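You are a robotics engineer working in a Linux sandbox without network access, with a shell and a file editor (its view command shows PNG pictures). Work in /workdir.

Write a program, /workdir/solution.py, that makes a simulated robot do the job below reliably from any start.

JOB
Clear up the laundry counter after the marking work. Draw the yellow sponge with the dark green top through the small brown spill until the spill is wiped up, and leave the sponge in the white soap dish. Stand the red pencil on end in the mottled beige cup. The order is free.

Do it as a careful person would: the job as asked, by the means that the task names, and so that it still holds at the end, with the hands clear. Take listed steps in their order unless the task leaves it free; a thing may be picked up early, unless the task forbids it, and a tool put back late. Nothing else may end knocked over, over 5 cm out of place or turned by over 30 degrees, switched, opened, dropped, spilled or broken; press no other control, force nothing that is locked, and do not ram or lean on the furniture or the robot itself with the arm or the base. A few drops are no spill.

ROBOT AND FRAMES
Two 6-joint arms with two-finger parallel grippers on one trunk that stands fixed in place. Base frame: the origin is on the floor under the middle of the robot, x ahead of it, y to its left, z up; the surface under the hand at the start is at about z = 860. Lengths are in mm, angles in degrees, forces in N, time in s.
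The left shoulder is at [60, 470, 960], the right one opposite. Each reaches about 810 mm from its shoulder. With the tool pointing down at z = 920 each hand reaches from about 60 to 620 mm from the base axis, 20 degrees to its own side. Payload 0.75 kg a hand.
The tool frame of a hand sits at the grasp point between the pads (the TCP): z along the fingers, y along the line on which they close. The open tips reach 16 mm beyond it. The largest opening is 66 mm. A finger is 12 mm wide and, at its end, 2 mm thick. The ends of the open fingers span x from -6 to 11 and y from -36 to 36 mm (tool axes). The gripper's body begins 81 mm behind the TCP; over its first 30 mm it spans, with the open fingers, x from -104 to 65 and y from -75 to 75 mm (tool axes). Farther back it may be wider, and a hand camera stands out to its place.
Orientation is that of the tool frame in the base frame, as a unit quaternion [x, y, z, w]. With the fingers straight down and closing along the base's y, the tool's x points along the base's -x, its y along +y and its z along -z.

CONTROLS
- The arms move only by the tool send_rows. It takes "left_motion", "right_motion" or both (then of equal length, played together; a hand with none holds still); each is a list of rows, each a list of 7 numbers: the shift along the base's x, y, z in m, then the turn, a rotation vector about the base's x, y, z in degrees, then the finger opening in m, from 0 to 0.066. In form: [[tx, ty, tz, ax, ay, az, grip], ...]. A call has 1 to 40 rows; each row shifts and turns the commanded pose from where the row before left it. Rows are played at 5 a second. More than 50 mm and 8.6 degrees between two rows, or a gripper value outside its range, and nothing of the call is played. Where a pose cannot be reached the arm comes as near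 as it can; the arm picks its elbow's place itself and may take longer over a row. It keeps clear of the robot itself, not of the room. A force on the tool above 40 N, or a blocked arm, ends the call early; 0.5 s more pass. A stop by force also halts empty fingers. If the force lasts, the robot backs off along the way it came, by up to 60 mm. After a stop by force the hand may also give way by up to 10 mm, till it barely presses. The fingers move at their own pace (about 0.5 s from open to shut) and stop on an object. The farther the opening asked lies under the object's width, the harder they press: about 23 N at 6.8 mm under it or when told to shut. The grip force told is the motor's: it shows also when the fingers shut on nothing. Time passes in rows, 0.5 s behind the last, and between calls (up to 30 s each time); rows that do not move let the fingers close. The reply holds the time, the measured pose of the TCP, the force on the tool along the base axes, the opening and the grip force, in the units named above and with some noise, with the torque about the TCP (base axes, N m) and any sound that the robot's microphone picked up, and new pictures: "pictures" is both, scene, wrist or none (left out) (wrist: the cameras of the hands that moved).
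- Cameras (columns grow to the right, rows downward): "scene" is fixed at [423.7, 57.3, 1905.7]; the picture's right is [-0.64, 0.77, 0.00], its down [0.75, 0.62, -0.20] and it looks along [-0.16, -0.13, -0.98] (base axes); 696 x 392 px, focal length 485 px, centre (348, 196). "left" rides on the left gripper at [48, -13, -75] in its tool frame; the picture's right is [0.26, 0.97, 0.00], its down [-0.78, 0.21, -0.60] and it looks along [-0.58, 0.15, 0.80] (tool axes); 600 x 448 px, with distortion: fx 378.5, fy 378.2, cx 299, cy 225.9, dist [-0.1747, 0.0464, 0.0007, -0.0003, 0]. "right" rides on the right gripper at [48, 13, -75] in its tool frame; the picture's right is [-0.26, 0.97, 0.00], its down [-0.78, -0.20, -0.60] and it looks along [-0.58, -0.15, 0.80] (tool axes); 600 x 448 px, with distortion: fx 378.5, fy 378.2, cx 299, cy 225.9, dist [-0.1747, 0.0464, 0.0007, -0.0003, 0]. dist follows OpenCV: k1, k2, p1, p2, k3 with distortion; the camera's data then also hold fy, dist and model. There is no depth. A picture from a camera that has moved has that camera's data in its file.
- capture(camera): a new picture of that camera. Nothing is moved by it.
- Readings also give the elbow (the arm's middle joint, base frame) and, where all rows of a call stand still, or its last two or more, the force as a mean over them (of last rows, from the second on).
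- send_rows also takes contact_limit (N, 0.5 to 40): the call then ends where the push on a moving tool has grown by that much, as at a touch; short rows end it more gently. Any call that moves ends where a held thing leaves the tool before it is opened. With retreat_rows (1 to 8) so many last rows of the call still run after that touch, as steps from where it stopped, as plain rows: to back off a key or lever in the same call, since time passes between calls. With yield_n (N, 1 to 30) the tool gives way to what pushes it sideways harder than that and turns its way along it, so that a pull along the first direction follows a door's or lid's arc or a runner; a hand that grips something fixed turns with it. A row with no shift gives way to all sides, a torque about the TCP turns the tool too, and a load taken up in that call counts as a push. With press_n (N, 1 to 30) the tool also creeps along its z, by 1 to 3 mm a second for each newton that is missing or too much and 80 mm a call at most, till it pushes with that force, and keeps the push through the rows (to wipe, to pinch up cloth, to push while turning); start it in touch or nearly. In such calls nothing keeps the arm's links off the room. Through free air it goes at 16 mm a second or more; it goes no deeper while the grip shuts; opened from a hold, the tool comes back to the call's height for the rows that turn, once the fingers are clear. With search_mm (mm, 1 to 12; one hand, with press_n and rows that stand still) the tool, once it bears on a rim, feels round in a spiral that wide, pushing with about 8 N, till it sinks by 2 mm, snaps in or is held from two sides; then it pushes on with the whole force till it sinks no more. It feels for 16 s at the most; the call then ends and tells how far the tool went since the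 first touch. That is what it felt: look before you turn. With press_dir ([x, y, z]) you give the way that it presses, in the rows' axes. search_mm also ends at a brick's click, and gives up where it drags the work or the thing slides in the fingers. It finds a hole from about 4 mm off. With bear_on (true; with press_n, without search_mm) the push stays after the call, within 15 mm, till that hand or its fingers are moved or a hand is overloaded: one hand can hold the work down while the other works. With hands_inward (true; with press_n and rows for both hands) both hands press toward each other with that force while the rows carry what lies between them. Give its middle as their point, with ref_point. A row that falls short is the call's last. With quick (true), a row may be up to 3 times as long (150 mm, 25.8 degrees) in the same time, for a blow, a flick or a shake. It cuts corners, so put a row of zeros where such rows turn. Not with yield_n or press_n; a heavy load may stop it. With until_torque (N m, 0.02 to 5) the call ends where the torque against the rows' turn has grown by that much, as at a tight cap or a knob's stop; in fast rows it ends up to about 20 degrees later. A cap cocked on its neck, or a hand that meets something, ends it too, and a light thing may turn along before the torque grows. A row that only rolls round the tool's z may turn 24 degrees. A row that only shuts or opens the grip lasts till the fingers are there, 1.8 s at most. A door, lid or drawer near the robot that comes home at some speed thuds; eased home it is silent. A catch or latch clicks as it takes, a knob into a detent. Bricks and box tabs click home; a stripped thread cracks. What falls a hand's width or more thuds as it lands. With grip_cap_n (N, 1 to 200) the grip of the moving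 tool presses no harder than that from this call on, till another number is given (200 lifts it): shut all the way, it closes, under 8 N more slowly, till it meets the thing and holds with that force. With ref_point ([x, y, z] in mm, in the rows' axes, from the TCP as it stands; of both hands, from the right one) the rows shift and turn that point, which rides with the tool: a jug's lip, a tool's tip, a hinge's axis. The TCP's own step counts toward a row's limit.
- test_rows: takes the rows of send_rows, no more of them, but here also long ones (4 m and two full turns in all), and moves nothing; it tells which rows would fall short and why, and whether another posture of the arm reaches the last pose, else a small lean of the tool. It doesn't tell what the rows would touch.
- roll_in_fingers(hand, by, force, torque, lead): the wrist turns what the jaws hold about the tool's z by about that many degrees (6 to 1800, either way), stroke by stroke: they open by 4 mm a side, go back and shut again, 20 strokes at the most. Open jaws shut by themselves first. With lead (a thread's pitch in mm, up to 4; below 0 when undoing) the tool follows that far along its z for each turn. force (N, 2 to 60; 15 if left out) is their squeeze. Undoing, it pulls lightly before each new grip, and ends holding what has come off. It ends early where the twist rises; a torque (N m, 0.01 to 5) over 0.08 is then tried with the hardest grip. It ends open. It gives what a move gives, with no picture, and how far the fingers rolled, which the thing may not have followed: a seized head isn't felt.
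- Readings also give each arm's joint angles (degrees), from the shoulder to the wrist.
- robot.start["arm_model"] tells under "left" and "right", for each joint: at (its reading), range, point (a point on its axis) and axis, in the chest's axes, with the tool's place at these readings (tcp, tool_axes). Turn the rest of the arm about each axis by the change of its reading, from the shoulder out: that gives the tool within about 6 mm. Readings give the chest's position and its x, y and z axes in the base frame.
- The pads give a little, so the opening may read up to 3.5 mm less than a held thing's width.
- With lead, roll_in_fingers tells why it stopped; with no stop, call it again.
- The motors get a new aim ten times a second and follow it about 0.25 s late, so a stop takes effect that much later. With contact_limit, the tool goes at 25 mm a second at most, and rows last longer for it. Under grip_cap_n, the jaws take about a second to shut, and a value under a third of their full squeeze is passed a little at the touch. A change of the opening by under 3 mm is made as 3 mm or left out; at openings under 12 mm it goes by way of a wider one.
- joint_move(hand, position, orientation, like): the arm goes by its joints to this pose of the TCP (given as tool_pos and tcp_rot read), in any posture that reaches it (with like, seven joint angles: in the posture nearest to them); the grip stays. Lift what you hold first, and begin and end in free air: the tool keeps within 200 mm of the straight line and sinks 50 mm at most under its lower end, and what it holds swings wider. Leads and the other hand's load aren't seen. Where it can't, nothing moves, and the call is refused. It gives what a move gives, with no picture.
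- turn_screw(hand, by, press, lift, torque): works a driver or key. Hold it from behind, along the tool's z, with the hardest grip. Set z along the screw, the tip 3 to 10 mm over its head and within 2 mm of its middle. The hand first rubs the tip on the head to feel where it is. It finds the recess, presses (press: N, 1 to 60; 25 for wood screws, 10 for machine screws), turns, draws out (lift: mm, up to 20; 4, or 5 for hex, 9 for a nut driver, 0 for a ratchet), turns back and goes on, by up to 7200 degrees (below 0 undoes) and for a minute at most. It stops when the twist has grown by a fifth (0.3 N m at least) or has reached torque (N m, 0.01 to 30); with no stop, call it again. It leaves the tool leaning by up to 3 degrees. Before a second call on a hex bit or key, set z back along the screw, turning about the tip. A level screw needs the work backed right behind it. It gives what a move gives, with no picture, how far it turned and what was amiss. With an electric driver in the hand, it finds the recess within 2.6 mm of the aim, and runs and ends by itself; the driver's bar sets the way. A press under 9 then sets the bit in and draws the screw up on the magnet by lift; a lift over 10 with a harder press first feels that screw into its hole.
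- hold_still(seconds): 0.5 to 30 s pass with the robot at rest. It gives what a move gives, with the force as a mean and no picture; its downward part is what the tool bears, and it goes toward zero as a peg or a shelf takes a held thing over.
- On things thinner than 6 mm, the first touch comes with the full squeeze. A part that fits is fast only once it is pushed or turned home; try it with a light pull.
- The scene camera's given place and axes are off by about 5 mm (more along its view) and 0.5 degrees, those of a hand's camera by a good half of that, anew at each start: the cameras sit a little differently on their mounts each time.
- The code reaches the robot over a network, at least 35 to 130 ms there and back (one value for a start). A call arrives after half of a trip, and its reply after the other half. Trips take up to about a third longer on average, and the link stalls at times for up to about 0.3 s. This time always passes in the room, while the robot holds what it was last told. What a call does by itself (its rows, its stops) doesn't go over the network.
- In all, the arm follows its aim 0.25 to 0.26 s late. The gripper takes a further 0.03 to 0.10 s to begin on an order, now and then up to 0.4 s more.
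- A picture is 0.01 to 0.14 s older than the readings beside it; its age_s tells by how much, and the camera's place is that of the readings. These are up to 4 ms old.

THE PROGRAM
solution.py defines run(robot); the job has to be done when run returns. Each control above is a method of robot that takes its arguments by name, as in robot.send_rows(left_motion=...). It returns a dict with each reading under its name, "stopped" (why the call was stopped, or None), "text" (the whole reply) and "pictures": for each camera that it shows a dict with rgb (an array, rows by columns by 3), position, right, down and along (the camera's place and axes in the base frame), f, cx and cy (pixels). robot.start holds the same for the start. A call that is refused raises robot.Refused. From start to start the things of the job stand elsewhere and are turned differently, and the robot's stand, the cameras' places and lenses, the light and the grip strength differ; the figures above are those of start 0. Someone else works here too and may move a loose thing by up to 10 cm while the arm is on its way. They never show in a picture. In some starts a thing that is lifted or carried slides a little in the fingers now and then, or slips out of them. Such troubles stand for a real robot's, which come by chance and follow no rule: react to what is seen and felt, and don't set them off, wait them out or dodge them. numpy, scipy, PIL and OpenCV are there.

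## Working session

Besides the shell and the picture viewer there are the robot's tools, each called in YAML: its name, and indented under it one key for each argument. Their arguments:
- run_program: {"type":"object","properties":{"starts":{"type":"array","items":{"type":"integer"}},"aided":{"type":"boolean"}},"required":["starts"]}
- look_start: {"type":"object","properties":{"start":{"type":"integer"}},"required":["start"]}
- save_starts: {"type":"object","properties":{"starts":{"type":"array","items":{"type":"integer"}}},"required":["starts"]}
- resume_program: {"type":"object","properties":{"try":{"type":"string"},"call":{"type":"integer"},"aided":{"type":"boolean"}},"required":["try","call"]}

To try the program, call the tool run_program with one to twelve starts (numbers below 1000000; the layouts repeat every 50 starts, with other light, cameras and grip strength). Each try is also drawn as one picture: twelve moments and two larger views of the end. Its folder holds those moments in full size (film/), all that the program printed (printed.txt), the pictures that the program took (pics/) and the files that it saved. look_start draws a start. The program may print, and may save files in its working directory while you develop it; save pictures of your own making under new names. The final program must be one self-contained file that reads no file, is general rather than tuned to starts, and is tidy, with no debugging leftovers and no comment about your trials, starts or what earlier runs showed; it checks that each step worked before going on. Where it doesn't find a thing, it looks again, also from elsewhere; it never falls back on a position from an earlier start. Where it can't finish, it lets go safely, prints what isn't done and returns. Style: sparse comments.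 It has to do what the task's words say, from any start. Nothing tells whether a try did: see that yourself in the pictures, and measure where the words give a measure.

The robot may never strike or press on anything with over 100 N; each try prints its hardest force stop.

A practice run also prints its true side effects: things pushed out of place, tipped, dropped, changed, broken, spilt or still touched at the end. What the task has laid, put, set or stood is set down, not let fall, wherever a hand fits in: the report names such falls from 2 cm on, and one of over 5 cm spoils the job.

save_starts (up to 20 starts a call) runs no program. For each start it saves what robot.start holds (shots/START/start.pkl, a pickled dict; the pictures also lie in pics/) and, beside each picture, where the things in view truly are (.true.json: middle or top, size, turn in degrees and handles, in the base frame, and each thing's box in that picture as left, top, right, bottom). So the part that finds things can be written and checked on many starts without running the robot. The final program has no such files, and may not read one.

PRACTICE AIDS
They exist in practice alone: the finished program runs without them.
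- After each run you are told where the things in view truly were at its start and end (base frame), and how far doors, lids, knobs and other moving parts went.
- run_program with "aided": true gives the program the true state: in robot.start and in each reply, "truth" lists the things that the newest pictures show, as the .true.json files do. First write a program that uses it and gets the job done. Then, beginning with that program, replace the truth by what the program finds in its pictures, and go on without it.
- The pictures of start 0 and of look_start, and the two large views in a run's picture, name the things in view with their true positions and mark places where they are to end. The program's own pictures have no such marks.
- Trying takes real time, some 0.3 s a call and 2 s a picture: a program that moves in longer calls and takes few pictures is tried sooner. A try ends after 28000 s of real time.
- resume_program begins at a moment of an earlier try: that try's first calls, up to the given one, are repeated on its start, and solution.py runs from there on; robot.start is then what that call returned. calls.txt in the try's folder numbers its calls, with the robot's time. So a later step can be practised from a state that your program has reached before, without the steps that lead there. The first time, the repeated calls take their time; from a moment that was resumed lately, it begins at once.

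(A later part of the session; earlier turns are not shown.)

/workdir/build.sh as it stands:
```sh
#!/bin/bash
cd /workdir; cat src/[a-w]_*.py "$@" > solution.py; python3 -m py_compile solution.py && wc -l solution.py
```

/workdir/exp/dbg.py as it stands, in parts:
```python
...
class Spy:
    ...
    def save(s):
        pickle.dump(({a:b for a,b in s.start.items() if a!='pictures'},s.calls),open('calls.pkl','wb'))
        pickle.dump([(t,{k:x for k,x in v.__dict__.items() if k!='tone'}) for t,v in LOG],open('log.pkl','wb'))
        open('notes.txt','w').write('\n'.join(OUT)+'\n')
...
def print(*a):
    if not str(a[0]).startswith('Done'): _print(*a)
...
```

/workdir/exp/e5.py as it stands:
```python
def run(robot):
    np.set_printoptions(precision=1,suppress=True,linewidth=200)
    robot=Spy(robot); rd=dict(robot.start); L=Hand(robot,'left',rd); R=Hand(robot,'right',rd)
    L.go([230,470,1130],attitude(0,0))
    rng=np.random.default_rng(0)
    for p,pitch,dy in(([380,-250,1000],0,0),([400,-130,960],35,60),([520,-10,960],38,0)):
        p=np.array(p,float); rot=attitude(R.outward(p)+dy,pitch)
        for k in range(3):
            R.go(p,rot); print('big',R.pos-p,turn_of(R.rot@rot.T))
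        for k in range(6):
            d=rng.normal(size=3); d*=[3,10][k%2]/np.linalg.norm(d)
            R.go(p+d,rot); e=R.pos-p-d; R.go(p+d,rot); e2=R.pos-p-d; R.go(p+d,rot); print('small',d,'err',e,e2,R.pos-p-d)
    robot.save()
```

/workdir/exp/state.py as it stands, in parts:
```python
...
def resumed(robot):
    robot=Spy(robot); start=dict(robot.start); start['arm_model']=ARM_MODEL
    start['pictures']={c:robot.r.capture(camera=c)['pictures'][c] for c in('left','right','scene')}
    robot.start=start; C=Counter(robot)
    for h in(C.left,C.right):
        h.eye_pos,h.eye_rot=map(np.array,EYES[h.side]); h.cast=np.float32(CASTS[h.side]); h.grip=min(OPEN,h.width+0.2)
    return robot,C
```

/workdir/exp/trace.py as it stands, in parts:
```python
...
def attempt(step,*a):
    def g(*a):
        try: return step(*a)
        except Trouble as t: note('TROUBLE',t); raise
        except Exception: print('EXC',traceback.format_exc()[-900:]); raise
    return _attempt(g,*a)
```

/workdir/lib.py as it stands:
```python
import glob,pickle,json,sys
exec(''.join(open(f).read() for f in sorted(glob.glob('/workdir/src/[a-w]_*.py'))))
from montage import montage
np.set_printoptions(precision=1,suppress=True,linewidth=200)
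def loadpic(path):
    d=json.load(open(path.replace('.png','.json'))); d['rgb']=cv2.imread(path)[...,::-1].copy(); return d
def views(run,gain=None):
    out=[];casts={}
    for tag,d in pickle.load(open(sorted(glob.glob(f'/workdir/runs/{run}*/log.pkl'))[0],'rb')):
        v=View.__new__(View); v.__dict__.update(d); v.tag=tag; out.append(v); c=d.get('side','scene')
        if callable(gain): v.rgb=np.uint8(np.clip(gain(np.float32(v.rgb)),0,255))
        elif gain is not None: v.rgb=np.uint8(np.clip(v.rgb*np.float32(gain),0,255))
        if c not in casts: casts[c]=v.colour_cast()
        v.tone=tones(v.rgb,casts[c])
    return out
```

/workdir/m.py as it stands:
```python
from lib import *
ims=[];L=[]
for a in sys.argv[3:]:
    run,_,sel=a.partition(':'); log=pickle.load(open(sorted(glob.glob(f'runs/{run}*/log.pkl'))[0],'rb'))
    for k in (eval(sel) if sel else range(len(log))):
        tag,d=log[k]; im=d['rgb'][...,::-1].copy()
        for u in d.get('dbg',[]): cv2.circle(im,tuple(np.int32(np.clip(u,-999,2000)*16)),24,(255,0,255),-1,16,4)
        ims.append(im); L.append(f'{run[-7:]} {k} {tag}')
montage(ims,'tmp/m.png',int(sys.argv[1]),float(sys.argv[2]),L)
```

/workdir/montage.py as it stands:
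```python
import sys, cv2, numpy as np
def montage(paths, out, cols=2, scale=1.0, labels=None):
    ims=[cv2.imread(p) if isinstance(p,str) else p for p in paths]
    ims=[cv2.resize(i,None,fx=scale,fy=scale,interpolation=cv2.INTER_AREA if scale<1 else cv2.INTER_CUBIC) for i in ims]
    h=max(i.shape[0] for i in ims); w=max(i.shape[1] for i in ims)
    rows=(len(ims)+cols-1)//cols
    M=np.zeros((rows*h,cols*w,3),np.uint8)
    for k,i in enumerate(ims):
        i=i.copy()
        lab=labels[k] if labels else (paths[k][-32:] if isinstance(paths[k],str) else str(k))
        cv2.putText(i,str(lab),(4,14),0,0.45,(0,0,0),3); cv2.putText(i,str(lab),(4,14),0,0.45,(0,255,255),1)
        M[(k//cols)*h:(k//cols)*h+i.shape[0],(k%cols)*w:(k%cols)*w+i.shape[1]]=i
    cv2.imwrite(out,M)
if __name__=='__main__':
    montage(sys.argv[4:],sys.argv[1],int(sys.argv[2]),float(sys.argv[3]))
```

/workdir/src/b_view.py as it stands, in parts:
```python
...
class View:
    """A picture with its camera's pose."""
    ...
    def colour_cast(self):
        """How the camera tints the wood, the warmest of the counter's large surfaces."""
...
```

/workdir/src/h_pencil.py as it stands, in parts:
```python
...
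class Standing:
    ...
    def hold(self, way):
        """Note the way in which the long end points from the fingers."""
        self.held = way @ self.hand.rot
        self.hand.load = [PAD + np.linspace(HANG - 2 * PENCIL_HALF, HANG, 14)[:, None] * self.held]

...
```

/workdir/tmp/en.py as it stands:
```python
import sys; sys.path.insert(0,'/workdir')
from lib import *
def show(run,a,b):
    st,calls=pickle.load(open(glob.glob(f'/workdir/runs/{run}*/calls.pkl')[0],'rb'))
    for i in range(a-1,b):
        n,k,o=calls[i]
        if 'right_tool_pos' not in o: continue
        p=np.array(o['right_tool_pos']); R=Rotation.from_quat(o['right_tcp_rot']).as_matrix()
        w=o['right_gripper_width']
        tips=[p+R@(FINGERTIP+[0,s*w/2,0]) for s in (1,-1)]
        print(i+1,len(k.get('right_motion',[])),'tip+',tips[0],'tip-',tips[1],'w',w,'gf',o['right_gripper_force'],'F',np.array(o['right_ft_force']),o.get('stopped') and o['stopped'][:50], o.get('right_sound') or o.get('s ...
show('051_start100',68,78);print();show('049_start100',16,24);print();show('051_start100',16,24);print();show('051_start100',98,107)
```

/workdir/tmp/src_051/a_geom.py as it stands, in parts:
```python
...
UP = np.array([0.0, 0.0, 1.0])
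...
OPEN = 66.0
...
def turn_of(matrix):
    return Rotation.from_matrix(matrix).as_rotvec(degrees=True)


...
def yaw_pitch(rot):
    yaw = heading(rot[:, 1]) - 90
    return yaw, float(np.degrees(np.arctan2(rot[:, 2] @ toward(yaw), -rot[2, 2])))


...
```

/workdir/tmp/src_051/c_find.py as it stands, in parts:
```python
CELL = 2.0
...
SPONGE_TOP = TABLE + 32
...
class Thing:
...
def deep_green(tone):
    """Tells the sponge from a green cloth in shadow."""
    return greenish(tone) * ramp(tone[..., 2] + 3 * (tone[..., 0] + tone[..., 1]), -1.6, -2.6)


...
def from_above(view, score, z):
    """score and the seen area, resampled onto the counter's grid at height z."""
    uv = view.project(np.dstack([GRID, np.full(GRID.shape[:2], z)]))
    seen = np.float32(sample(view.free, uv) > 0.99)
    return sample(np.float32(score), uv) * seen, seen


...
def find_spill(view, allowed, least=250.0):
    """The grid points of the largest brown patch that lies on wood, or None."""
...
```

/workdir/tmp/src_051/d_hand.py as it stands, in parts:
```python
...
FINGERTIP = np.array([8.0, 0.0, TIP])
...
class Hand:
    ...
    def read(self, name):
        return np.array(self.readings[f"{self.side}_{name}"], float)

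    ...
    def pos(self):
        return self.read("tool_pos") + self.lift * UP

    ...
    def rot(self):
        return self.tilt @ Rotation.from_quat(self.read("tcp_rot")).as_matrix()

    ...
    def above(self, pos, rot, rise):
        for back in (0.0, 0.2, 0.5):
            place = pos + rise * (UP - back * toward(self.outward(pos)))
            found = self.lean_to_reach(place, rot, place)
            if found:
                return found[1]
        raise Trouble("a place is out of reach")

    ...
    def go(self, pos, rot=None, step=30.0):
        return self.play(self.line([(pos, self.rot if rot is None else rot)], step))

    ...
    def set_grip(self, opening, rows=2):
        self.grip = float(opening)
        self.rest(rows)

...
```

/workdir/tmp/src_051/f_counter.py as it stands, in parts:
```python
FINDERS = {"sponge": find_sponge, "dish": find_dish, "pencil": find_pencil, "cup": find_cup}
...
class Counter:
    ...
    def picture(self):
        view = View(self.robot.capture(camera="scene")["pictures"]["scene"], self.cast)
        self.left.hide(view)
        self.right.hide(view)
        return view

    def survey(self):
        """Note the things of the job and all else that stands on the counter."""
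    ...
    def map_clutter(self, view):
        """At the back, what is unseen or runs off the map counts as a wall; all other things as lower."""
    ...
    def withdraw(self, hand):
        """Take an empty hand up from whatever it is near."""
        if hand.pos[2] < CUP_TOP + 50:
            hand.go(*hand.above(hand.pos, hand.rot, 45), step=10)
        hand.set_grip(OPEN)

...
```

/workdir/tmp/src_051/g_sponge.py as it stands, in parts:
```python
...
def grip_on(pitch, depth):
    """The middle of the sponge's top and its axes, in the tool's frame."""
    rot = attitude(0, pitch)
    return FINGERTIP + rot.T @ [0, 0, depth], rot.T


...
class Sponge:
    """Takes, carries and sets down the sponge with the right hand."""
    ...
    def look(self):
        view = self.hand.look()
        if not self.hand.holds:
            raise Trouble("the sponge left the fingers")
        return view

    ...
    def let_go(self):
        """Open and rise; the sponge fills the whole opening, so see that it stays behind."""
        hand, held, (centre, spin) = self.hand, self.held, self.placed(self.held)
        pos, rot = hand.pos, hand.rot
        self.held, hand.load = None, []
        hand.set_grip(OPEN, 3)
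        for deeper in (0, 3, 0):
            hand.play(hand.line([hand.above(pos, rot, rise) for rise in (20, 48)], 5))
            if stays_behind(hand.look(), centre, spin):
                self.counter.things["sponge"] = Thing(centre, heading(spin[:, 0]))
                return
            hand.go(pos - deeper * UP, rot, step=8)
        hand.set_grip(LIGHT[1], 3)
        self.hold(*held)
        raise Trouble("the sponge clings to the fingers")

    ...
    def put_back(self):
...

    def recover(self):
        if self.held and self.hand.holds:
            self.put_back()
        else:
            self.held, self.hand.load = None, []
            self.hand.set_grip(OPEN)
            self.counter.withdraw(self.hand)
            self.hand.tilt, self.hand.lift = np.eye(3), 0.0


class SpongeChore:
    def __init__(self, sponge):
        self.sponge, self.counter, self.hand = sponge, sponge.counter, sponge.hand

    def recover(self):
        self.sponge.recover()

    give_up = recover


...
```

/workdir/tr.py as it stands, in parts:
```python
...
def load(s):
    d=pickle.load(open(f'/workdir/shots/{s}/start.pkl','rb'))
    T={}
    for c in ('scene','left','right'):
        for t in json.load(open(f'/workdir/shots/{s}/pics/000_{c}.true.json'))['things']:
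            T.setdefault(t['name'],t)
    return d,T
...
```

```bash
cd /workdir && sed -n 9,48p runs/054_start42/notes.txt; grep -B9 -A2 TROUBLE runs/054_start46/notes.txt; sed -i 's/^show(.*$//' tmp/en.py; python - <<'EOF'
exec(open('/workdir/tmp/en.py').read())
show('054_start42',14,32)
EOF
```

```text
>> Wiping done call 12
   done -> False
>> Wiping run call 12
>> Sponge take call 12
8 call 14 sight/glance/vantage right [ 349.7 -118.3  968.9] [84. 12.] 66.0 0.1
     fit_sponge {'yaw': np.float64(82.7), 'score': np.float64(1.0), 'centre': array([353.4, -35.8, 905.3]), 'tilt': array([6.3, 3.7, 0.2])}
9 call 16 g/take/sight right [345.7 -43.5 932.1] [82. 32.] 66.0 0.2
     close_sponge shift [ -6.5 -10.8   8.3] [-1.3  0.7 -2.6] 1.0
10 call 18 g/take/sight right [356.9 -51.4 927.7] [80. 32.] 66.0 0.1
     close_sponge shift [-1.  -0.3 -0.1] [ 0.6 -0.9  0.3] 0.99
11 call 27 take/measure/look right [353.6 -51.8 918.8] [81. 31.] 44.6 4.9
     fit_held shift [ 6.1 -0.  -6.2] [-0.9 -1.4  1.1] 0.81
12 call 33 run/measure/look right [530.3 -80.8 925.3] [45. 30.] 44.4 4.7
     fit_held shift [ 5.9  0.2 -5.9] [-1.3 -2.   2. ] 0.81
13 call 37 run/measure/look right [537.7 -70.4 921.8] [44. 29.] 44.4 4.6
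     fit_held shift [ 6.   0.1 -5.9] [-1.4 -1.9  1.9] 0.81
>> Sponge put_back call 37
>> Sponge let_go call 40
14 call 43 put_back/g/let_go right [354.3 -55.7 941.8] [78. 29.] 65.5 0.1
15 call 45 scene
>> Wiping done call 45
   done -> True
16 call 46 scene
>> Stowing done call 46
   done -> False
>> Stowing run call 46
17 call 48 sight/glance/vantage right [ 322.7 -299.5  971.9] [ 6. 11.] 65.5 0.2
     fit_dish {'yaw': np.float64(0.22), 'score': np.float64(0.9), 'centre': array([ 402.1, -278.9,  866.7]), 'tilt': array([ 1.4,  0.3, -0. ])}
18 call 50 g/run/sight right [ 400.9 -281.7  923.1] [ 0. 32.] 65.5 0.0
     close_dish shift [-2.7 -6.4 -4.1] [-0.9 -1.7 -1.1] 1.0
19 call 52 g/run/sight right [ 396.5 -286.9  923.4] [-1. 32.] 65.5 0.0
     close_dish shift [-1.1 -1.  -0.8] [0.1 0.2 0. ] 1.0
>> Sponge take call 52
20 call 54 sight/glance/vantage right [ 334.5 -120.   972.3] [84. 12.] 65.5 0.0
     fit_sponge {'yaw': np.float64(81.23), 'score': np.float64(1.0), 'centre': array([345.8, -46.2, 900.1]), 'tilt': array([-0.6,  1.6, -0. ])}
21 call 56 g/take/sight right [334.2 -43.9 930.1] [81. 32.] 65.5 0.1
     close_sponge shift [-6.8 -6.5  5. ] [-0.7  1.  -2.3] 1.0
22 call 58 g/take/sight right [341.  -53.6 929.7] [79. 32.] 65.5 0.0
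     close_sponge shift [-0.5 -0.5 -0.3] [ 0.3 -0.6  0.3] 0.95
23 call 66 take/measure/look right [341.1 -52.  923.4] [79. 32.] 52.6 0.1
20 call 56 g/take/sight right [363.3 -34.5 925.8] [-0. 24.] 65.7 0.0
     close_sponge shift [ 0.2 -3.6 -2.4] [-0.  -0.3 -0.3] 0.96
21 call 65 take/measure/look right [365.5 -27.8 939.1] [-1. 25.] 52.5 2.9
     fit_held shift [6.9 0.2 1.2] [-1.3 -0.7  3. ] 0.94
22 call 67 run/measure/look right [465.6 -70.8 953.2] [-96.   5.] 52.5 2.8
     fit_held shift [6.7 0.1 1.2] [-1.3 -1.1  2.3] 0.98
23 call 68 scene
   ROOM survey/park/travel right walls -14 clutter 79
24 call 70 scene
TROUBLE the dish is not where it was
>> Sponge recover call 70
>> Sponge put_back call 70
14 1 tip+ [ 316.3 -119.3  951.8] tip- [ 381.9 -126.3  951.4] w 66.0 gf 0.1 F [ -7.  -10.7   0. ] None None
15 6 tip+ [311.8 -36.1 922.4] tip- [377.1 -44.1 917.3] w 66.0 gf 0.1 F [0.9 1.4 6.1] None None
16 1 tip+ [312.1 -35.9 922.1] tip- [377.4 -44.  917.1] w 66.0 gf 0.2 F [1.1 1.3 5.9] None None
17 1 tip+ [322.4 -42.8 923.8] tip- [387.4 -53.4 919.6] w 66.0 gf 0.0 F [ 1.7  1.2 -8.8] None None
18 1 tip+ [323.9 -42.8 924.8] tip- [388.9 -53.5 920.8] w 66.0 gf 0.1 F [ 1.3  1.8 -8. ] None None
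19 4 tip+ [346.4 -47.7 943. ] tip- [407.1 -56.7 918.8] w 66.0 gf 0.0 F [-14.2 -10.5  -0.8] None None
20 3 tip+ [348.2 -48.6 921. ] tip- [408.9 -56.3 896.2] w 66.0 gf 0.1 F [-0.8  0.4  5.2] None None
21 1 tip+ [346.9 -49.2 918.2] tip- [407.5 -57.1 893.3] w 66.0 gf 0.2 F [6.1 1.1 5.4] None None
22 12 tip+ [323.7 -43.  893.5] tip- [388.8 -53.2 889.7] w 66.0 gf 0.1 F [5.3 2.9 6. ] None None
23 1 tip+ [322.5 -42.9 893. ] tip- [387.5 -53.5 888.6] w 66.0 gf 0.1 F [-1.5 -2.8  4.6] None None
24 1 tip+ [322.1 -43.5 889.9] tip- [387.1 -54.  885.3] w 66.0 gf 0.0 F [-1.3 -1.7  4.4] None None
25 3 tip+ [331.7 -44.5 887.9] tip- [375.9 -51.8 884.5] w 44.9 gf 5.5 F [ 1.5 -1.3  4.9] None None
26 2 tip+ [330.3 -44.6 914.1] tip- [374.2 -51.4 910.4] w 44.6 gf 4.9 F [ -0.1  -0.4 -10.2] None None
27 1 tip+ [330.8 -44.9 915.7] tip- [374.7 -51.7 912.2] w 44.6 gf 4.9 F [ 5.3  3.6 -7.7] None None
28 7 tip+ [511.3 -62.  915. ] tip- [542.5 -93.5 909.6] w 44.6 gf 5.1 F [-17.3 -10.9  -1.9] None None
29 1 tip+ [514.3 -60.8 908.3] tip- [545.2 -92.4 902.3] w 44.6 gf 4.3 F [1.6 2.5 5.8] None None
30 1 tip+ [511.7 -62.6 902.2] tip- [542.6 -94.3 896.3] w 44.6 gf 4.3 F [8.3 5.8 3.3] None None
31 1 tip+ [510.6 -62.3 904. ] tip- [541.9 -93.6 897.9] w 44.6 gf 4.7 F [-6.1 -4.2 -4. ] None None
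32 28 tip+ [514.1 -62.3 921.8] tip- [545.4 -93.6 916.1] w 44.6 gf 4.5 F [ 0.2  0.6 -8.6] None None
```

```bash
cd /workdir && sed -n 48,62p runs/054_start42/notes.txt; cat > tmp/hs.py <<'EOF'
import sys,os,re; sys.path.insert(0,'/workdir')
from lib import *
rows=[]
for d in sorted(glob.glob('/workdir/runs/04[4679]*')+glob.glob('/workdir/runs/05[124]*')):
    L=open(d+'/notes.txt').read().split('\n'); sh=[]
    for a,b in zip(L,L[1:]):
        if 'take/measure/look' in a and 'fit_held shift' in b:
            x=[float(t) for t in re.findall(r'-?\d+\.\d*',b)]; p=re.findall(r'\[([^\]]*)\]',a)[1].split()[1]
            sh.append((x[0],x[2],float(p)))
    log=pickle.load(open(d+'/log.pkl','rb'))
    e=[v['eye'] for t,v in log if v.get('side')=='right']
    de=e[-1][0]-e[0][0]; dr=turn_of(e[0][1].T@e[-1][1])
    lost=sum('left the fingers' in l for l in L)
    rows.append((np.mean([s[1] for s in sh]) if sh else 0,os.path.basename(d),sh,de,dr,lost))
rows.sort(key=first)
for r in rows[:12]+rows[-5:]: print(r[1],r[2],'eye',r[3],r[4],'lost',r[5])
print(np.percentile([r[0] for r in rows],[5,25,50,75,95]),len(rows))
print('lost:',[(r[1],round(r[0],1)) for r in rows if r[5]])
E=np.array([r[3] for r in rows]); print(E.mean(0),E.std(0),(E==0).all(1).sum()); print(np.corrcoef(np.c_[[r[0] for r in rows],E].T)[0].round(2).tolist())
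EOF
python tmp/hs.py
```

```text
23 call 66 take/measure/look right [341.1 -52.  923.4] [79. 32.] 52.6 0.1
TROUBLE the sponge left the fingers
>> Sponge recover call 66
24 call 71 scene
>> Stowing done call 71
   done -> False
>> Stowing run call 71
>> Stowing uncover call 71
25 call 73 sight/glance/vantage right [ 320.4 -298.5  973. ] [ 5. 12.] 65.5 0.1
     fit_dish {'yaw': np.float64(0.5), 'score': np.float64(0.84), 'centre': array([ 392.5, -268.8,  872.9]), 'tilt': array([ 7.4,  3.6, -0.2])}
26 call 75 g/run/sight right [ 399.3 -280.7  921.8] [ 0. 24.] 65.5 0.1
     close_dish shift [ 2.5 -3.1  1.7] [-0.4 -2.5 -1.1] 1.0
>> Sponge take call 75
27 call 77 sight/glance/vantage right [ 316.5 -112.3  972.4] [78. 12.] 65.5 0.0
     fit_sponge {'yaw': np.float64(74.46), 'score': np.float64(0.96), 'centre': array([328.3, -41.6, 897.2]), 'tilt': array([-0.6,  2.4, -0. ])}
047_start81 [(0.1, -6.8, 32.0), (-0.5, -3.6, 32.0)] eye [ 2.  -0.5 -1.2] [ 0.  -0.   0.3] lost 0
047_start77 [(3.3, -6.0, 31.0), (2.4, -3.3, 32.0)] eye [2.  0.6 0. ] [ 0.  -0.   0.3] lost 0
044_start62 [(2.9, -5.6, 32.0), (0.6, -3.3, 32.0)] eye [-1.7  1.7  3. ] [ 0.  0. -0.] lost 0
052_start117 [(2.1, -6.0, 32.0), (-0.2, -2.5, 23.0)] eye [ 5.6  1.5 -8.1] [0.  0.  0.2] lost 0
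054_start42 [(6.1, -6.2, 31.0), (-0.8, -1.9, 24.0)] eye [-0.9 -1.4  7. ] [ 0. -0.  0.] lost 1
049_start109 [(0.8, -5.4, 40.0), (-1.0, -2.5, 40.0)] eye [1.4 2.  1.5] [-0.  0. -0.] lost 0
047_start78 [(2.3, -5.1, 32.0), (0.4, -2.7, 32.0)] eye [-2.2 -2.6  1.7] [-0.   0.  -0.1] lost 0
052_start123 [(-0.2, -5.0, 40.0), (0.8, -2.6, 24.0)] eye [-1.6 -2.8  3. ] [ 0.  -0.   0.3] lost 1
046_start67 [(0.2, -5.3, 32.0), (1.2, -1.7, 32.0)] eye [-0.9  2.4  1.6] [-0.   0.  -0.1] lost 0
044_start55 [(1.4, -5.6, 40.0), (-1.0, -1.2, 32.0)] eye [-0.1  3.2 -0.9] [ 0.1 -0.1  0.5] lost 0
049_start111 [(2.8, -4.6, 40.0), (2.7, -1.9, 32.0)] eye [ 5.   0.5 -4.3] [-0.   0.   0.1] lost 0
052_start104 [(0.3, -5.1, 32.0), (1.8, -1.4, 24.0)] eye [-2.  -1.   0.9] [ 0.  -0.   0.1] lost 0
046_start57 [(0.9, 0.1, 40.0)] eye [ 0.5 -1.4  1.2] [-0.1 -0.  -0.2] lost 0
054_start46 [(6.9, 1.2, 25.0), (-0.3, -0.8, 24.0)] eye [-0.4 -1.6 -0. ] [-0.1  0.  -0.1] lost 0
044_start58 [(1.7, 0.4, 32.0)] eye [-2.1 -4.6  1.5] [-0. -0.  0.] lost 0
052_start119 [(0.3, 1.5, 32.0), (-2.1, -0.4, 32.0)] eye [-1.3 -1.4  4.5] [-0.1  0.   0.1] lost 0
047_start82 [(-1.4, 1.7, 32.0), (5.9, -0.4, 32.0)] eye [-2.2 -3.5  5.9] [-0.1  0.1 -0.2] lost 0
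[-4.3 -2.8 -1.8 -0.8  0.2] 60
lost: [('054_start42', np.float64(-4.0)), ('052_start123', np.float64(-3.8)), ('051_start100', np.float64(-2.3)), ('047_start80', np.float64(-1.8)), ('049_start100', 0)]
[-0.  -0.3  0.6] [2.6 2.1 3. ] 0
[1.0, -0.22, -0.21, 0.14]
```

```bash
cd /workdir && grep -B3 "left the fingers" runs/047_start80/notes.txt; python m.py 4 0.6 "054_start42:[22,23]" "052_start123:[19,20]" ; python - <<'EOF'
exec(open('/workdir/tmp/en.py').read())
show('054_start42',58,66); print(); show('052_start123',53,62)
EOF
```

```text
     close_sponge shift [-0.3 -0.7 -0.3] [ 0.2 -0.2 -0.1] 0.99
   !! 25 [] stopped in row 1 (right hand): the held thing left the tool; the commanded pose is now the measured one
11 call 27 take/measure/look right [360.8 -97.5 921. ] [64. 40.] 42.2 0.0
TROUBLE the sponge left the fingers
58 1 tip+ [308.4 -44.5 926.2] tip- [372.8 -56.3 922.6] w 65.5 gf 0.0 F [10.7 10.8 -4.6] None None
59 4 tip+ [332.1 -49.1 938.9] tip- [391.9 -59.2 914.1] w 65.5 gf 0.0 F [-13.2  -8.6  -0.7] None None
60 1 tip+ [332.7 -49.1 941.7] tip- [392.5 -58.3 916.7] w 65.5 gf 0.1 F [-13.6  -9.4  -0.1] None None
61 3 tip+ [334.3 -49.2 920. ] tip- [394.5 -58.2 895.8] w 65.5 gf 0.0 F [1.9 1.2 5.2] None None
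62 1 tip+ [332.8 -49.3 916.9] tip- [393.2 -58.4 893. ] w 65.5 gf 0.1 F [1.7 0.3 5.4] None None
63 12 tip+ [309.5 -44.3 894.2] tip- [373.8 -56.  889.3] w 65.5 gf 0.2 F [7.9 3.9 1.7] None None
64 3 tip+ [316.6 -45.8 893.3] tip- [366.2 -55.1 889.4] w 50.6 gf 3.1 F [5.8 3.3 1.8] None None
65 1 tip+ [314.9 -44.3 919.1] tip- [366.5 -53.7 915.2] w 52.6 gf 0.1 F [ 6.3  6.5 -5. ] None None
66 1 tip+ [314.5 -43.9 919.9] tip- [366.2 -53.2 915.9] w 52.6 gf 0.1 F [ 6.8  7.4 -6.4] None None

53 1 tip+ [ 403.5 -148.6  910.8] tip- [ 432.1 -207.5  912. ] w 65.5 gf 0.1 F [1.1 4.3 6.2] None None
54 4 tip+ [ 392.  -130.6  902.6] tip- [ 420.2 -186.1  923. ] w 65.5 gf 0.0 F [-4.7 -8.4  1.5] None None
55 1 tip+ [ 393.2 -130.3  905. ] tip- [ 420.9 -185.9  925.7] w 65.5 gf 0.0 F [ -8.1 -13.6  -0.9] None None
56 3 tip+ [ 392.8 -128.5  884.7] tip- [ 420.6 -184.2  905.2] w 65.5 gf 0.1 F [2.3 1.8 5.9] None None
57 1 tip+ [ 392.5 -128.9  881. ] tip- [ 419.9 -184.9  901.1] w 65.5 gf 0.0 F [0.7 3.  5.3] None None
58 12 tip+ [ 402.3 -144.9  880.8] tip- [ 431.3 -203.6  880.6] w 65.5 gf 0.2 F [2.1 4.5 6.1] None None
59 1 tip+ [ 401.5 -147.1  878.2] tip- [ 430.8 -205.7  878. ] w 65.5 gf 0.4 F [2.  4.9 6.5] None None
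60 3 tip+ [ 404.1 -153.2  877.8] tip- [ 427.9 -200.3  877.6] w 52.8 gf 2.8 F [-0.9  1.3  6.6] None None
61 2 tip+ [ 406.3 -156.7  907.2] tip- [ 429.2 -203.2  907.3] w 51.8 gf 0.1 F [2.3 1.8 2.1] stopped in row 2 (right hand): the held thing left None
62 1 tip+ [ 406.3 -156.7  907.1] tip- [ 429.2 -203.2  907.3] w 51.8 gf 0.1 F [2.8 2.2 1.9] None None
```

View /workdir/tmp/m.png

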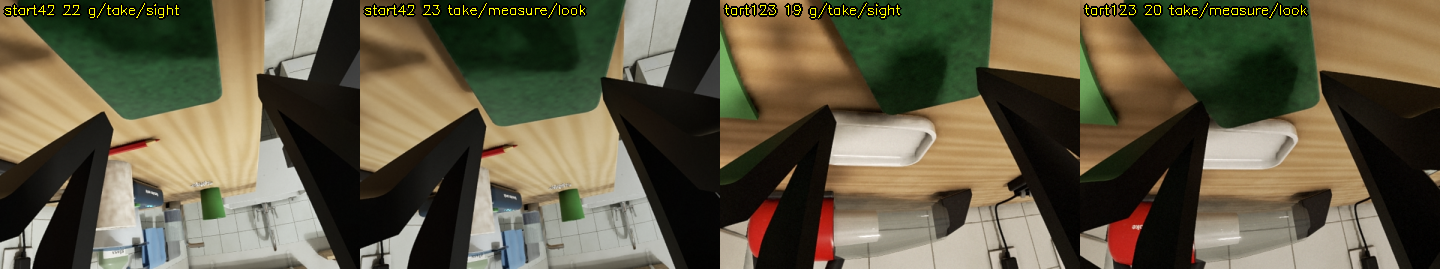

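```bash
cd /workdir && cat > tmp/hang.py <<'EOF'
import sys,os,re; sys.path.insert(0,'/workdir')
from lib import *
import multiprocessing as mp
def areas(v):
    return [ (from_above(v,f(v.tone),SPONGE_TOP)[0]>0.5).sum()*CELL**2/(95*65) for f in (greenish,deep_green)]
def one(run):
    out=[]
    for k,v in enumerate(views(run)):
        if v.__dict__.get('side')=='right' and v.tool[0][2]>940 and ('vantage' in v.tag or 'let_go' in v.tag or 'seat' in v.tag or 'ready' in v.tag):
            out.append((*areas(v),run,k,v.tag,v.tool[0][2]))
    return out
if __name__=='__main__':
    runs=[os.path.basename(d) for d in sorted(glob.glob('/workdir/runs/05[24]*')+glob.glob('/workdir/runs/04[679]*'))]
    with mp.Pool(2) as P: R=sum(P.map(one,runs),[])
    print(len(R))
    for k in (0,1):
        for r in sorted(R,key=lambda r:-r[k])[:6]: print(k,'%.2f %.2f'%r[:2],*r[2:5],round(r[5]))
    d='/workdir/runs/053_start42/pics/'
    cast=View(loadpic(d+'000_right.png')).colour_cast()
    ref=View(loadpic(d+'055_right.png'),cast)
    for n in (31,55,65,68,85,116,121):
        v=View(loadpic(d+f'{n:03d}_right.png'),cast); v.rot=ref.rot
        for up in (45,75):
            v.pos=ref.pos+up*UP; print(n,up,np.round(areas(v),2).tolist(),end='  ')
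        print()
EOF
python tmp/hang.py
```

```text
458
0 5.96 1.85 046_start72 15 put_back/g/let_go 944
0 5.87 1.80 046_start72 13 put_back/g/let_go 943
0 5.80 1.77 046_start72 14 put_back/g/let_go 942
0 2.60 0.87 054_start46 36 run/g/let_go 976
0 2.36 1.08 047_start82 8 sight/glance/vantage 966
0 2.20 1.12 049_start106 18 sight/glance/vantage 983
1 5.96 1.85 046_start72 15 put_back/g/let_go 944
1 5.87 1.80 046_start72 13 put_back/g/let_go 943
1 5.80 1.77 046_start72 14 put_back/g/let_go 942
1 1.41 1.29 054_start42 8 sight/glance/vantage 969
1 1.61 1.29 047_start81 26 run/g/seat 974
1 1.49 1.24 052_start104 18 sight/glance/vantage 986
31 45 [12.03, 5.0]  31 75 [16.69, 7.81]  
55 45 [15.56, 6.16]  55 75 [20.81, 9.62]  
65 45 [20.56, 8.61]  65 75 [25.56, 12.71]  
68 45 [19.69, 9.76]  68 75 [25.12, 12.98]  
85 45 [19.43, 17.8]  85 75 [24.98, 22.55]  
116 45 [20.73, 8.26]  116 75 [25.47, 12.41]  
121 45 [20.29, 9.79]  121 75 [25.66, 12.2]  
```

```bash
cd /workdir && python - <<'EOF'
s=open('tmp/hang.py').read()
s=s.replace("return [ (from_above(v,f(v.tone),SPONGE_TOP)[0]>0.5).sum()*CELL**2/(95*65) for f in (greenish,deep_green)]",
"return [ (f(v.tone)>0.5).mean() for f in (greenish,deep_green)]").replace("v.tool[0][2]>940","v.tool[0][2]>958").replace("for up in (45,75)","for up in (45,)")
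s+='''
    H=[]
    for run in runs[::3]:
        for v in views(run):
            if 'measure' in v.tag: H.append(areas(v))
    print('held',np.percentile(H,[0,2,10,50],axis=0).round(3).tolist())
'''
open('tmp/hang2.py','w').write(s)
EOF
python tmp/hang2.py
```

```text
377
0 0.15 0.12 054_start46 36 run/g/let_go 976
0 0.12 0.10 054_start46 37 run/g/seat 972
0 0.11 0.06 047_start76 26 run/g/seat 976
0 0.11 0.07 047_start82 24 sight/glance/vantage 970
0 0.11 0.08 049_start110 25 run/g/let_go 959
0 0.11 0.10 054_start46 8 sight/glance/vantage 966
1 0.15 0.12 054_start46 36 run/g/let_go 976
1 0.12 0.10 054_start46 37 run/g/seat 972
1 0.11 0.10 054_start46 8 sight/glance/vantage 966
1 0.10 0.09 046_start50 25 run/g/let_go 967
1 0.10 0.09 054_start46 29 sight/glance/vantage 981
1 0.10 0.09 054_start46 19 sight/glance/vantage 983
31 45 [0.22, 0.15]  
55 45 [0.26, 0.2]  
65 45 [0.26, 0.18]  
68 45 [0.26, 0.2]  
85 45 [0.26, 0.22]  
116 45 [0.26, 0.17]  
121 45 [0.28, 0.22]  
held [[0.164, 0.105], [0.166, 0.134], [0.182, 0.154], [0.266, 0.223]]
```

```bash
cd /workdir && python - <<'EOF'
p='src/g_sponge.py'; s=open(p).read()
old=s[s.index("    def recover(self):\n        if self.held and self.hand.holds:"):s.index("class SpongeChore:")]
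new='''    def dangles(self):
        """Whether the sponge hangs on an open finger; one that lies on the counter looks smaller from up here."""
        hand = self.hand
        hand.go(*hand.above(hand.pos, hand.rot, max(0, SPONGE_TOP + 120 - hand.pos[2])), step=10)
        return (deep_green(hand.look().tone) > 0.5).mean() > 0.1

    def recover(self):
        hand = self.hand
        if not (self.held and hand.holds):
            hand.set_grip(OPEN)
            self.counter.withdraw(hand)
            if not (self.held and self.dangles()):
                self.held, hand.load, hand.tilt, hand.lift = None, [], np.eye(3), 0.0
                return
        self.put_back()


'''
open(p,'w').write(s.replace(old,new))
EOF
cat mkresume.py; cut -c1-200 exp/state.py | head -30; cat exp/e27.py exp/full.py exp/inject.py; sed -n 34,56p runs/053_start42/calls.txt | tr '\n' ';'
```

```text
"""mkresume.py RUN -> exp/state.py : resumed(robot) gives (Spy robot, Counter) in a resume_program"""
from lib import *
run=sys.argv[1]; st,calls=pickle.load(open(f'runs/{run}/calls.pkl','rb')); V=views(run)
eyes={v.side:[x.tolist() for x in v.eye] for v in V if hasattr(v,'eye')}
open('exp/state.py','w').write(f'''

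ARM_MODEL={st['arm_model']!r}
EYES={eyes!r}
CASTS={ {v.side:(v.colour_cast()+np.zeros(3)).tolist() for v in V[:6][::-1] if hasattr(v,'eye')} !r}
def resumed(robot):
    robot=Spy(robot); start=dict(robot.start); start['arm_model']=ARM_MODEL
    start['pictures']={{c:robot.r.capture(camera=c)['pictures'][c] for c in('left','right','scene')}}
    robot.start=start; C=Counter(robot)
    for h in(C.left,C.right):
        h.eye_pos,h.eye_rot=map(np.array,EYES[h.side]); h.cast=np.float32(CASTS[h.side]); h.grip=min(OPEN,h.width+0.2)
    return robot,C
''')


ARM_MODEL={'left': {'at': [-0.09, -2.31, 0.0, 78.56, 0.06, 104.33, -0.23], 'range': [[-175.0, 175.0], [-104.0, 70.0], [0.0, 0.0], [2.0, 178.0], [-175.0, 175.0], [-105.0, 126.0], [-175.0, 175.0]], 'poi
EYES={'left': [[46.17048942182486, -12.808125443728283, -76.28293705924143], [[0.2579670102865637, -0.7747788764013905, -0.5772094197828124], [0.9661536080873354, 0.20716384834780846, 0.15372164947576
CASTS={'right': [0.01697199046611786, -0.013192832469940186, 0.04066133499145508], 'left': [-0.02005857229232788, -0.0568428635597229, -0.507049560546875]}
def resumed(robot):
    robot=Spy(robot); start=dict(robot.start); start['arm_model']=ARM_MODEL
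    start['pictures']={c:robot.r.capture(camera=c)['pictures'][c] for c in('left','right','scene')}
    robot.start=start; C=Counter(robot)
    for h in(C.left,C.right):
        h.eye_pos,h.eye_rot=map(np.array,EYES[h.side]); h.cast=np.float32(CASTS[h.side]); h.grip=min(OPEN,h.width+0.2)
    return robot,C


ROWS=[[0.003929464549054273, -0.004463785902854397, 0.010985699708305902, 1.5449636627509495, -1.071562394734735, -0.15028290252459625, 0.066], [0.0015289755519746677, -0.0036930660418805984, -2.439726671252629e-05, -0.006437446641489466, -0.007931619482044641, 0.000253670510988084, 0.066], [0.0015290083056930825, -0.003692907612956361, -2.351880631442782e-05, -0.006615832222944584, -0.00802460503574034, 0.00023455837149853856, 0.066], [0.00010674007005206931, -0.001719388771802386, -0.0017730277235675658, 2.209997055305451, 1.0405541377903422, -0.2536376522161653, 0.066], [0.0007952516410813928, -0.0018175582109294908, -0.0014093774608447802, 2.0653685588718624, 0.8360829084086228, -0.07145001903971705, 0.066], [0.0007845008248852423, -0.0017801348390167392, -0.0014458848019178276, 2.0640509709352, 0.8348417356102182, -0.07139726352534823, 0.066], [0.0007735930405056024, -0.0017421615259860914, -0.0014811311734874834, 2.062567147335649, 0.8335913646896013, -0.07145668331982384, 0.066], [0.0007625260416652963, -0.0017038424037178856, -0.0015151811830469342, 2.060884175074285, 0.8323521896376063, -0.07164962758533161, 0.066], [0.0007512580480164956, -0.0016653980541664736, -0.0015481364161736338, 2.058962091114087, 0.8311582353044156, -0.07199685637868856, 0.066], [0.0007396845157698522, -0.0016270544484988819, -0.0015801450075256299, 2.0567552797191735, 0.8300644660585565, -0.0725144555811796, 0.066], [0.0007276069067365824, -0.0015890179877240485, -0.001611408885568153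, 2.0542177915477806, 0.8291556587071787, -0.07320662125522878, 0.066], [-0.0012942641248427549, -0.0018370162365329748, -0.014495046037243128, -1.3566348261233696, 1.19355911160116, 0.19153528423035704, 0.066]]
def run(robot):
    robot,C=resumed(robot)
    try:
        R=C.right; R.look()
        R.send(ROWS); R.look()
        for g in (60,54,44): R.set_grip(g,3); R.look(); print(R.width,R.read('gripper_force'))
    finally: robot.save(); print('calls',len(robot.calls))


_run=run
def run(robot):
    robot=Spy(robot)
    try: _run(robot)
    finally:
        robot.save(); print('calls',len(robot.calls))
def _trace(cls,name):
    f=getattr(cls,name)
    def g(self,*a,**k):
        note('>>',cls.__name__,name,'call',len(self.counter.robot.calls) if hasattr(self,'counter') else len(self.robot.calls))
        if name in('nudge','search','draw_near','tip_over'): print('  *',name)
        r=f(self,*a,**k)
        if name=='done': note('   done ->',r)
        return r
    setattr(cls,name,g)
for _c,_ns in ((Wiping,'run done'),(Stowing,'run done land seat nudge draw_near uncover'),(Standing,'run done take line_up put_back recover'),(Sponge,'take let_go put_back recover'),(Counter,'search')):
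    for _n in _ns.split(): _trace(_c,_n)
_attempt=attempt
def attempt(step,*a):
    def g(*a):
        try: return step(*a)
        except Trouble as t: note('TROUBLE',t); raise
        except Exception: print('EXC',traceback.format_exc()[-900:]); raise
    return _attempt(g,*a)


FAULTS={'Wiping':0.6,'Stowing':0.9,'Standing':0.5}
_now=[None]
_see=see_to
def see_to(chore,*a):
    _now[0]=type(chore).__name__; return _see(chore,*a)
_play2=Hand.play
def _pl2(self,poses,**k):
    if self.load and _now[0] in FAULTS and 'travel' in caller() and len(poses)>2:
        n=max(1,int(len(poses)*FAULTS.pop(_now[0]))); _play2(self,poses[:n],**k)
        g=self.grip; self.set_grip(OPEN,3); self.set_grip(g,3); print('  * dropped',_now[0],self.pos.round(),self.holds); note('DROP')
        if not self.holds: return 'the held thing left the tool'
        return _play2(self,poses[n:],**k) if poses[n:] else None
    return _play2(self,poses,**k)
Hand.play=_pl2
34 59.3 s send_rows;35 60.2 s send_rows;36 61.2 s send_rows;37 62.0 s send_rows;38 63.4 s send_rows;39 64.6 s send_rows;40 65.3 s send_rows;41 68.3 s send_rows;42 69.1 s send_rows;43 70.7 s send_rows;44 71.9 s send_rows;45 73.2 s send_rows;46 74.3 s send_rows;47 75.9 s send_rows;48 76.9 s send_rows;49 81.5 s send_rows;50 81.5 s capture;51 85.2 s capture;52 87.7 s send_rows;53 88.4 s send_rows;54 90.9 s send_rows;55 91.6 s send_rows;56 94.4 s send_rows;
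```

```bash
cd /workdir && python mkresume.py 054_start42 && python - <<'EOF'
from lib import *
st,calls=pickle.load(open('runs/054_start42/calls.pkl','rb')); V=views('054_start42')
o=calls[26][2]; pos,rot=V[11].tool
lift=pos[2]-o['right_tool_pos'][2]; tilt=rot@Rotation.from_quat(o['right_tcp_rot']).as_matrix().T
print(lift,turn_of(tilt))
open('exp/e28.py','w').write(f'''

def run(robot):
    robot,C=resumed(robot)
    try:
        R=C.right; R.tilt,R.lift=np.array({tilt.tolist()}),{lift}
        print(R.pos,R.width,R.read('gripper_force'))
        C.view=C.picture(); C.things={{n:f(C.view,C.area) for n,f in FINDERS.items()}}; C.things['sponge']=None; C.map_clutter(C.view)
        C.spill=find_spill(C.view,C.area)
        S=Sponge(C); yaw,pitch=yaw_pitch(R.rot); S.gripped=grip_on(pitch,16); S.hold(*S.gripped)
        S.taken_from,S.level=Thing(R.pos+R.rot@FINGERTIP,yaw),(R.tilt,R.lift)
        R.look(); attempt(S.recover); R.look(); print('held',bool(S.held),R.pos,R.width)
        C.survey(); print(C.things['sponge'] and C.things['sponge'].xy)
    finally: robot.save(); print('calls',len(robot.calls))
''')
EOF
./build.sh exp/dbg.py exp/state.py exp/trace.py exp/e28.py
```

```text
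-12.719513134168437 [-6.4 -2.9 -0.2]
2039 solution.py
```

resume_program:
  try: "053_start42"
  call: 45

```text
start 42: the program ran to its end; ended at 113 s after 28 calls; force stops 0; side effects: bath sponge tipped; bath sponge is still touched; picture: runs/055_start42/film.png
truly, at the start (base frame, mm): sponge middle [358.0, -49.0, 876.0]; soap dish middle [404.0, -282.0, 868.0], turned -176.0 degrees; eye pencil middle [460.0, 97.0, 864.0], turned -89.0 degrees; brush cup middle [506.0, 162.0, 905.0], turned -24.0 degrees; ultrasonic cleaner start button middle [521.0, 270.0, 909.0], slid to -0.0 (shut 0.0, open 4.0); ultrasonic cleaner lid middle [608.0, 310.0, 984.0], turned to -0.0 degrees (shut 0.0, open 105.0)
truly, at the end (base frame, mm): sponge middle [490.0, -468.0, 1017.0]; soap dish middle [404.0, -282.0, 868.0], turned -176.0 degrees; eye pencil middle [460.0, 97.0, 864.0], turned -89.0 degrees; brush cup middle [506.0, 162.0, 905.0], turned -24.0 degrees; green wiping cloth middle [412.0, -472.0, 863.0], its own corners [[313.0, -368.0, 863.0], [307.0, -566.0, 863.0], [506.0, -572.0, 864.0], [512.0, -375.0, 865.0]], 100% lying open; towel warmer door middle [577.0, -711.0, 1059.0], turned to 0.0 degrees (shut 0.0, open 110.0); hand vacuum power button middle [750.0, -339.0, 1012.0], slid to -0.0 (shut 0.0, open 2.0); mixing cup middle [420.0, 550.0, 903.0], turned -90.0 degrees; hand vacuum middle [750.0, -259.0, 936.0], turned -90.0 degrees; ultrasonic cleaner start button middle [521.0, 270.0, 909.0], slid to -0.0 (shut 0.0, open 4.0); ultrasonic cleaner lid middle [608.0, 310.0, 984.0], turned to -0.0 degrees (shut 0.0, open 105.0)
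truly, parts that move: ultrasonic cleaner start button slides from 0 (shut) to 4 (open) mm: -0 at the start, -0 to -0 on the way, -0 at the end; ultrasonic cleaner lid turns from 0 (shut) to 105 (open) degrees: -0 at the start, -0 to -0 on the way, -0 at the end; towel warmer door turns from 0 (shut) to 110 (open) degrees: 0 at the start, 0 to 0 on the way, 0 at the end; battery charger spring contact slides from 0 (shut) to 4 (open) mm: -0 at the start, -0 to -0 on the way, -0 at the end; hand vacuum power button slides from 0 (shut) to 2 (open) mm: -0 at the start, -0 to -0 on the way, -0 at the end
[348.2 -44.8 923.7] 42.2 0.9
Trouble: the sponge clings to the fingers.
held True [ 489.  -165.2  897. ] 52.3
None
calls 25
```

```bash
cd /workdir; cat runs/055_start42/notes.txt; python m.py 4 0.6 "055_start42:[0,1,2,3,4,5,6,7]"
```

```text
0 call 1 scene
1 call 2 _run_code/<module>/run right [348.2 -44.2 925.2] [81. 32.] 42.2 0.8
>> Sponge recover call 2
2 call 7 g/recover/dangles right [ 349.9  -43.6 1011.7] [82. 32.] 66.0 0.0
>> Sponge put_back call 7
>> Sponge let_go call 10
3 call 13 put_back/g/let_go right [ 490.6 -165.1  940.6] [82. 32.] 66.0 0.1
4 call 16 put_back/g/let_go right [ 489.4 -165.9  939.1] [82. 32.] 66.0 0.0
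5 call 19 put_back/g/let_go right [ 490.8 -164.8  940.4] [81. 32.] 66.0 0.0
TROUBLE the sponge clings to the fingers
6 call 22 _run_code/<module>/run right [ 489.  -165.2  897. ] [81. 32.] 52.3 2.8
   !! 23 [] stopped in row 4 (right hand): the held thing left the tool; the commanded pose is now the measured one
7 call 25 scene
```

View /workdir/tmp/m.png

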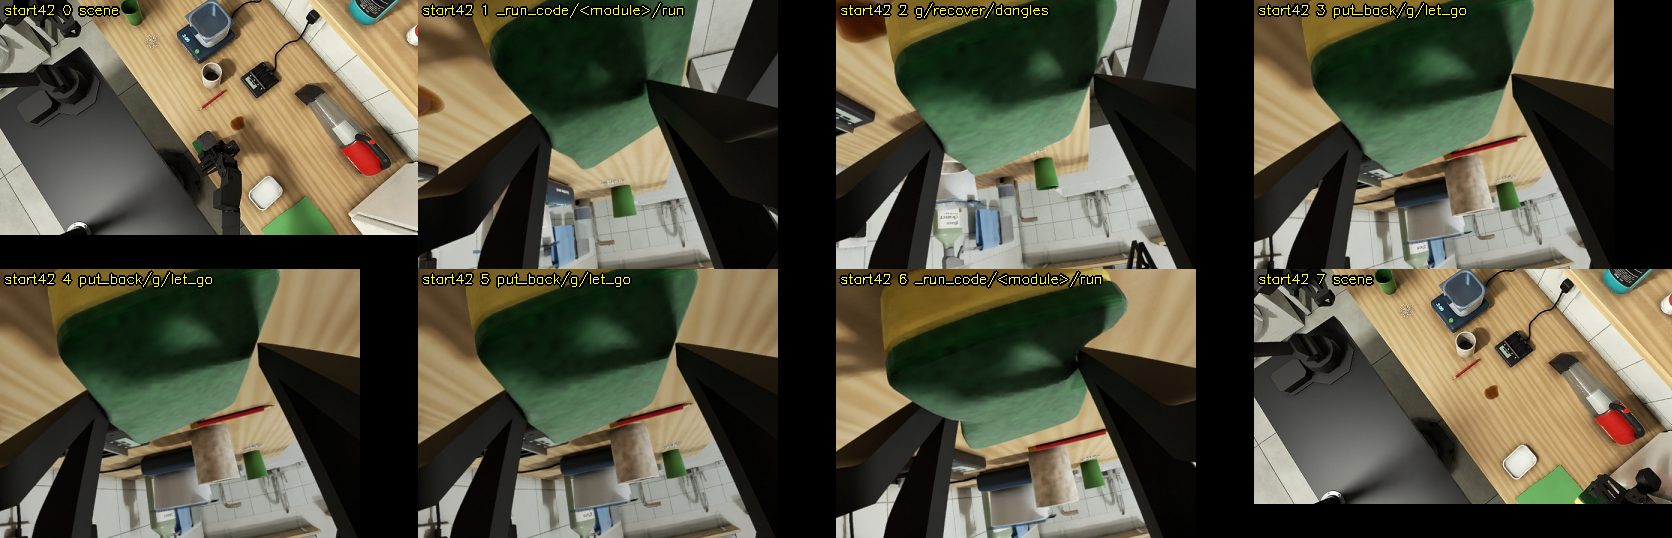

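```bash
cd /workdir && python - <<'EOF'
s=open('exp/e28.py').read()
s=s.replace("C.spill=find_spill(C.view,C.area)","C.spill=find_spill(C.view,C.area); C.covered=C.covered*0+99")
s=s.replace("""        R.look(); attempt(S.recover); R.look(); print('held',bool(S.held),R.pos,R.width)
""","""        for k in range(3):
            attempt(S.recover); R.look(); print('held',bool(S.held),R.pos,R.width,R.holds)
            if not S.held: break
""")
open('exp/e28.py','w').write(s)
EOF
sed -i 's/for deeper in (0, 3, 0):/for deeper in (3, 9, 0):/' src/g_sponge.py && ./build.sh exp/dbg.py exp/state.py exp/trace.py exp/e28.py
```

```text
2041 solution.py
```

resume_program:
  try: "053_start42"
  call: 45

```text
start 42: the program ran to its end; ended at 145 s after 50 calls; force stops 0; side effects: none; picture: runs/056_start42/film.png
truly, at the start (base frame, mm): sponge middle [358.0, -49.0, 876.0]; soap dish middle [404.0, -282.0, 868.0], turned -176.0 degrees; eye pencil middle [460.0, 97.0, 864.0], turned -89.0 degrees; brush cup middle [506.0, 162.0, 905.0], turned -24.0 degrees; ultrasonic cleaner start button middle [521.0, 270.0, 909.0], slid to -0.0 (shut 0.0, open 4.0); ultrasonic cleaner lid middle [608.0, 310.0, 984.0], turned to -0.0 degrees (shut 0.0, open 105.0)
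truly, at the end (base frame, mm): sponge middle [339.0, -35.0, 876.0]; soap dish middle [404.0, -282.0, 868.0], turned -176.0 degrees; eye pencil middle [460.0, 97.0, 864.0], turned -89.0 degrees; brush cup middle [506.0, 162.0, 905.0], turned -24.0 degrees; mixing cup middle [420.0, 550.0, 903.0], turned -90.0 degrees; green wiping cloth middle [412.0, -472.0, 863.0], its own corners [[313.0, -368.0, 863.0], [307.0, -566.0, 863.0], [506.0, -572.0, 864.0], [512.0, -375.0, 865.0]], 100% lying open; ultrasonic cleaner start button middle [521.0, 270.0, 909.0], slid to -0.0 (shut 0.0, open 4.0); towel warmer door middle [577.0, -711.0, 1059.0], turned to 0.0 degrees (shut 0.0, open 110.0); ultrasonic cleaner lid middle [608.0, 310.0, 984.0], turned to -0.0 degrees (shut 0.0, open 105.0)
truly, parts that move: ultrasonic cleaner start button slides from 0 (shut) to 4 (open) mm: -0 at the start, -0 to -0 on the way, -0 at the end; ultrasonic cleaner lid turns from 0 (shut) to 105 (open) degrees: -0 at the start, -0 to -0 on the way, -0 at the end; battery charger spring contact slides from 0 (shut) to 4 (open) mm: -0 at the start, -0 to -0 on the way, -0 at the end; cleaning cupboard left door turns from 0 (shut) to 100 (open) degrees: 0 at the start, 0 to 0 on the way, 0 at the end; towel warmer door turns from 0 (shut) to 110 (open) degrees: 0 at the start, 0 to 0 on the way, 0 at the end
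[348.2 -44.8 923.7] 42.2 0.9
Trouble: the sponge clings to the fingers.
held True [348.  -46.5 894.7] 52.6 True
Trouble: the sponge clings to the fingers.
held True [347.5 -47.2 892.8] 51.8 True
held False [348.8 -44.  939.3] 65.8 False
None
calls 47
```

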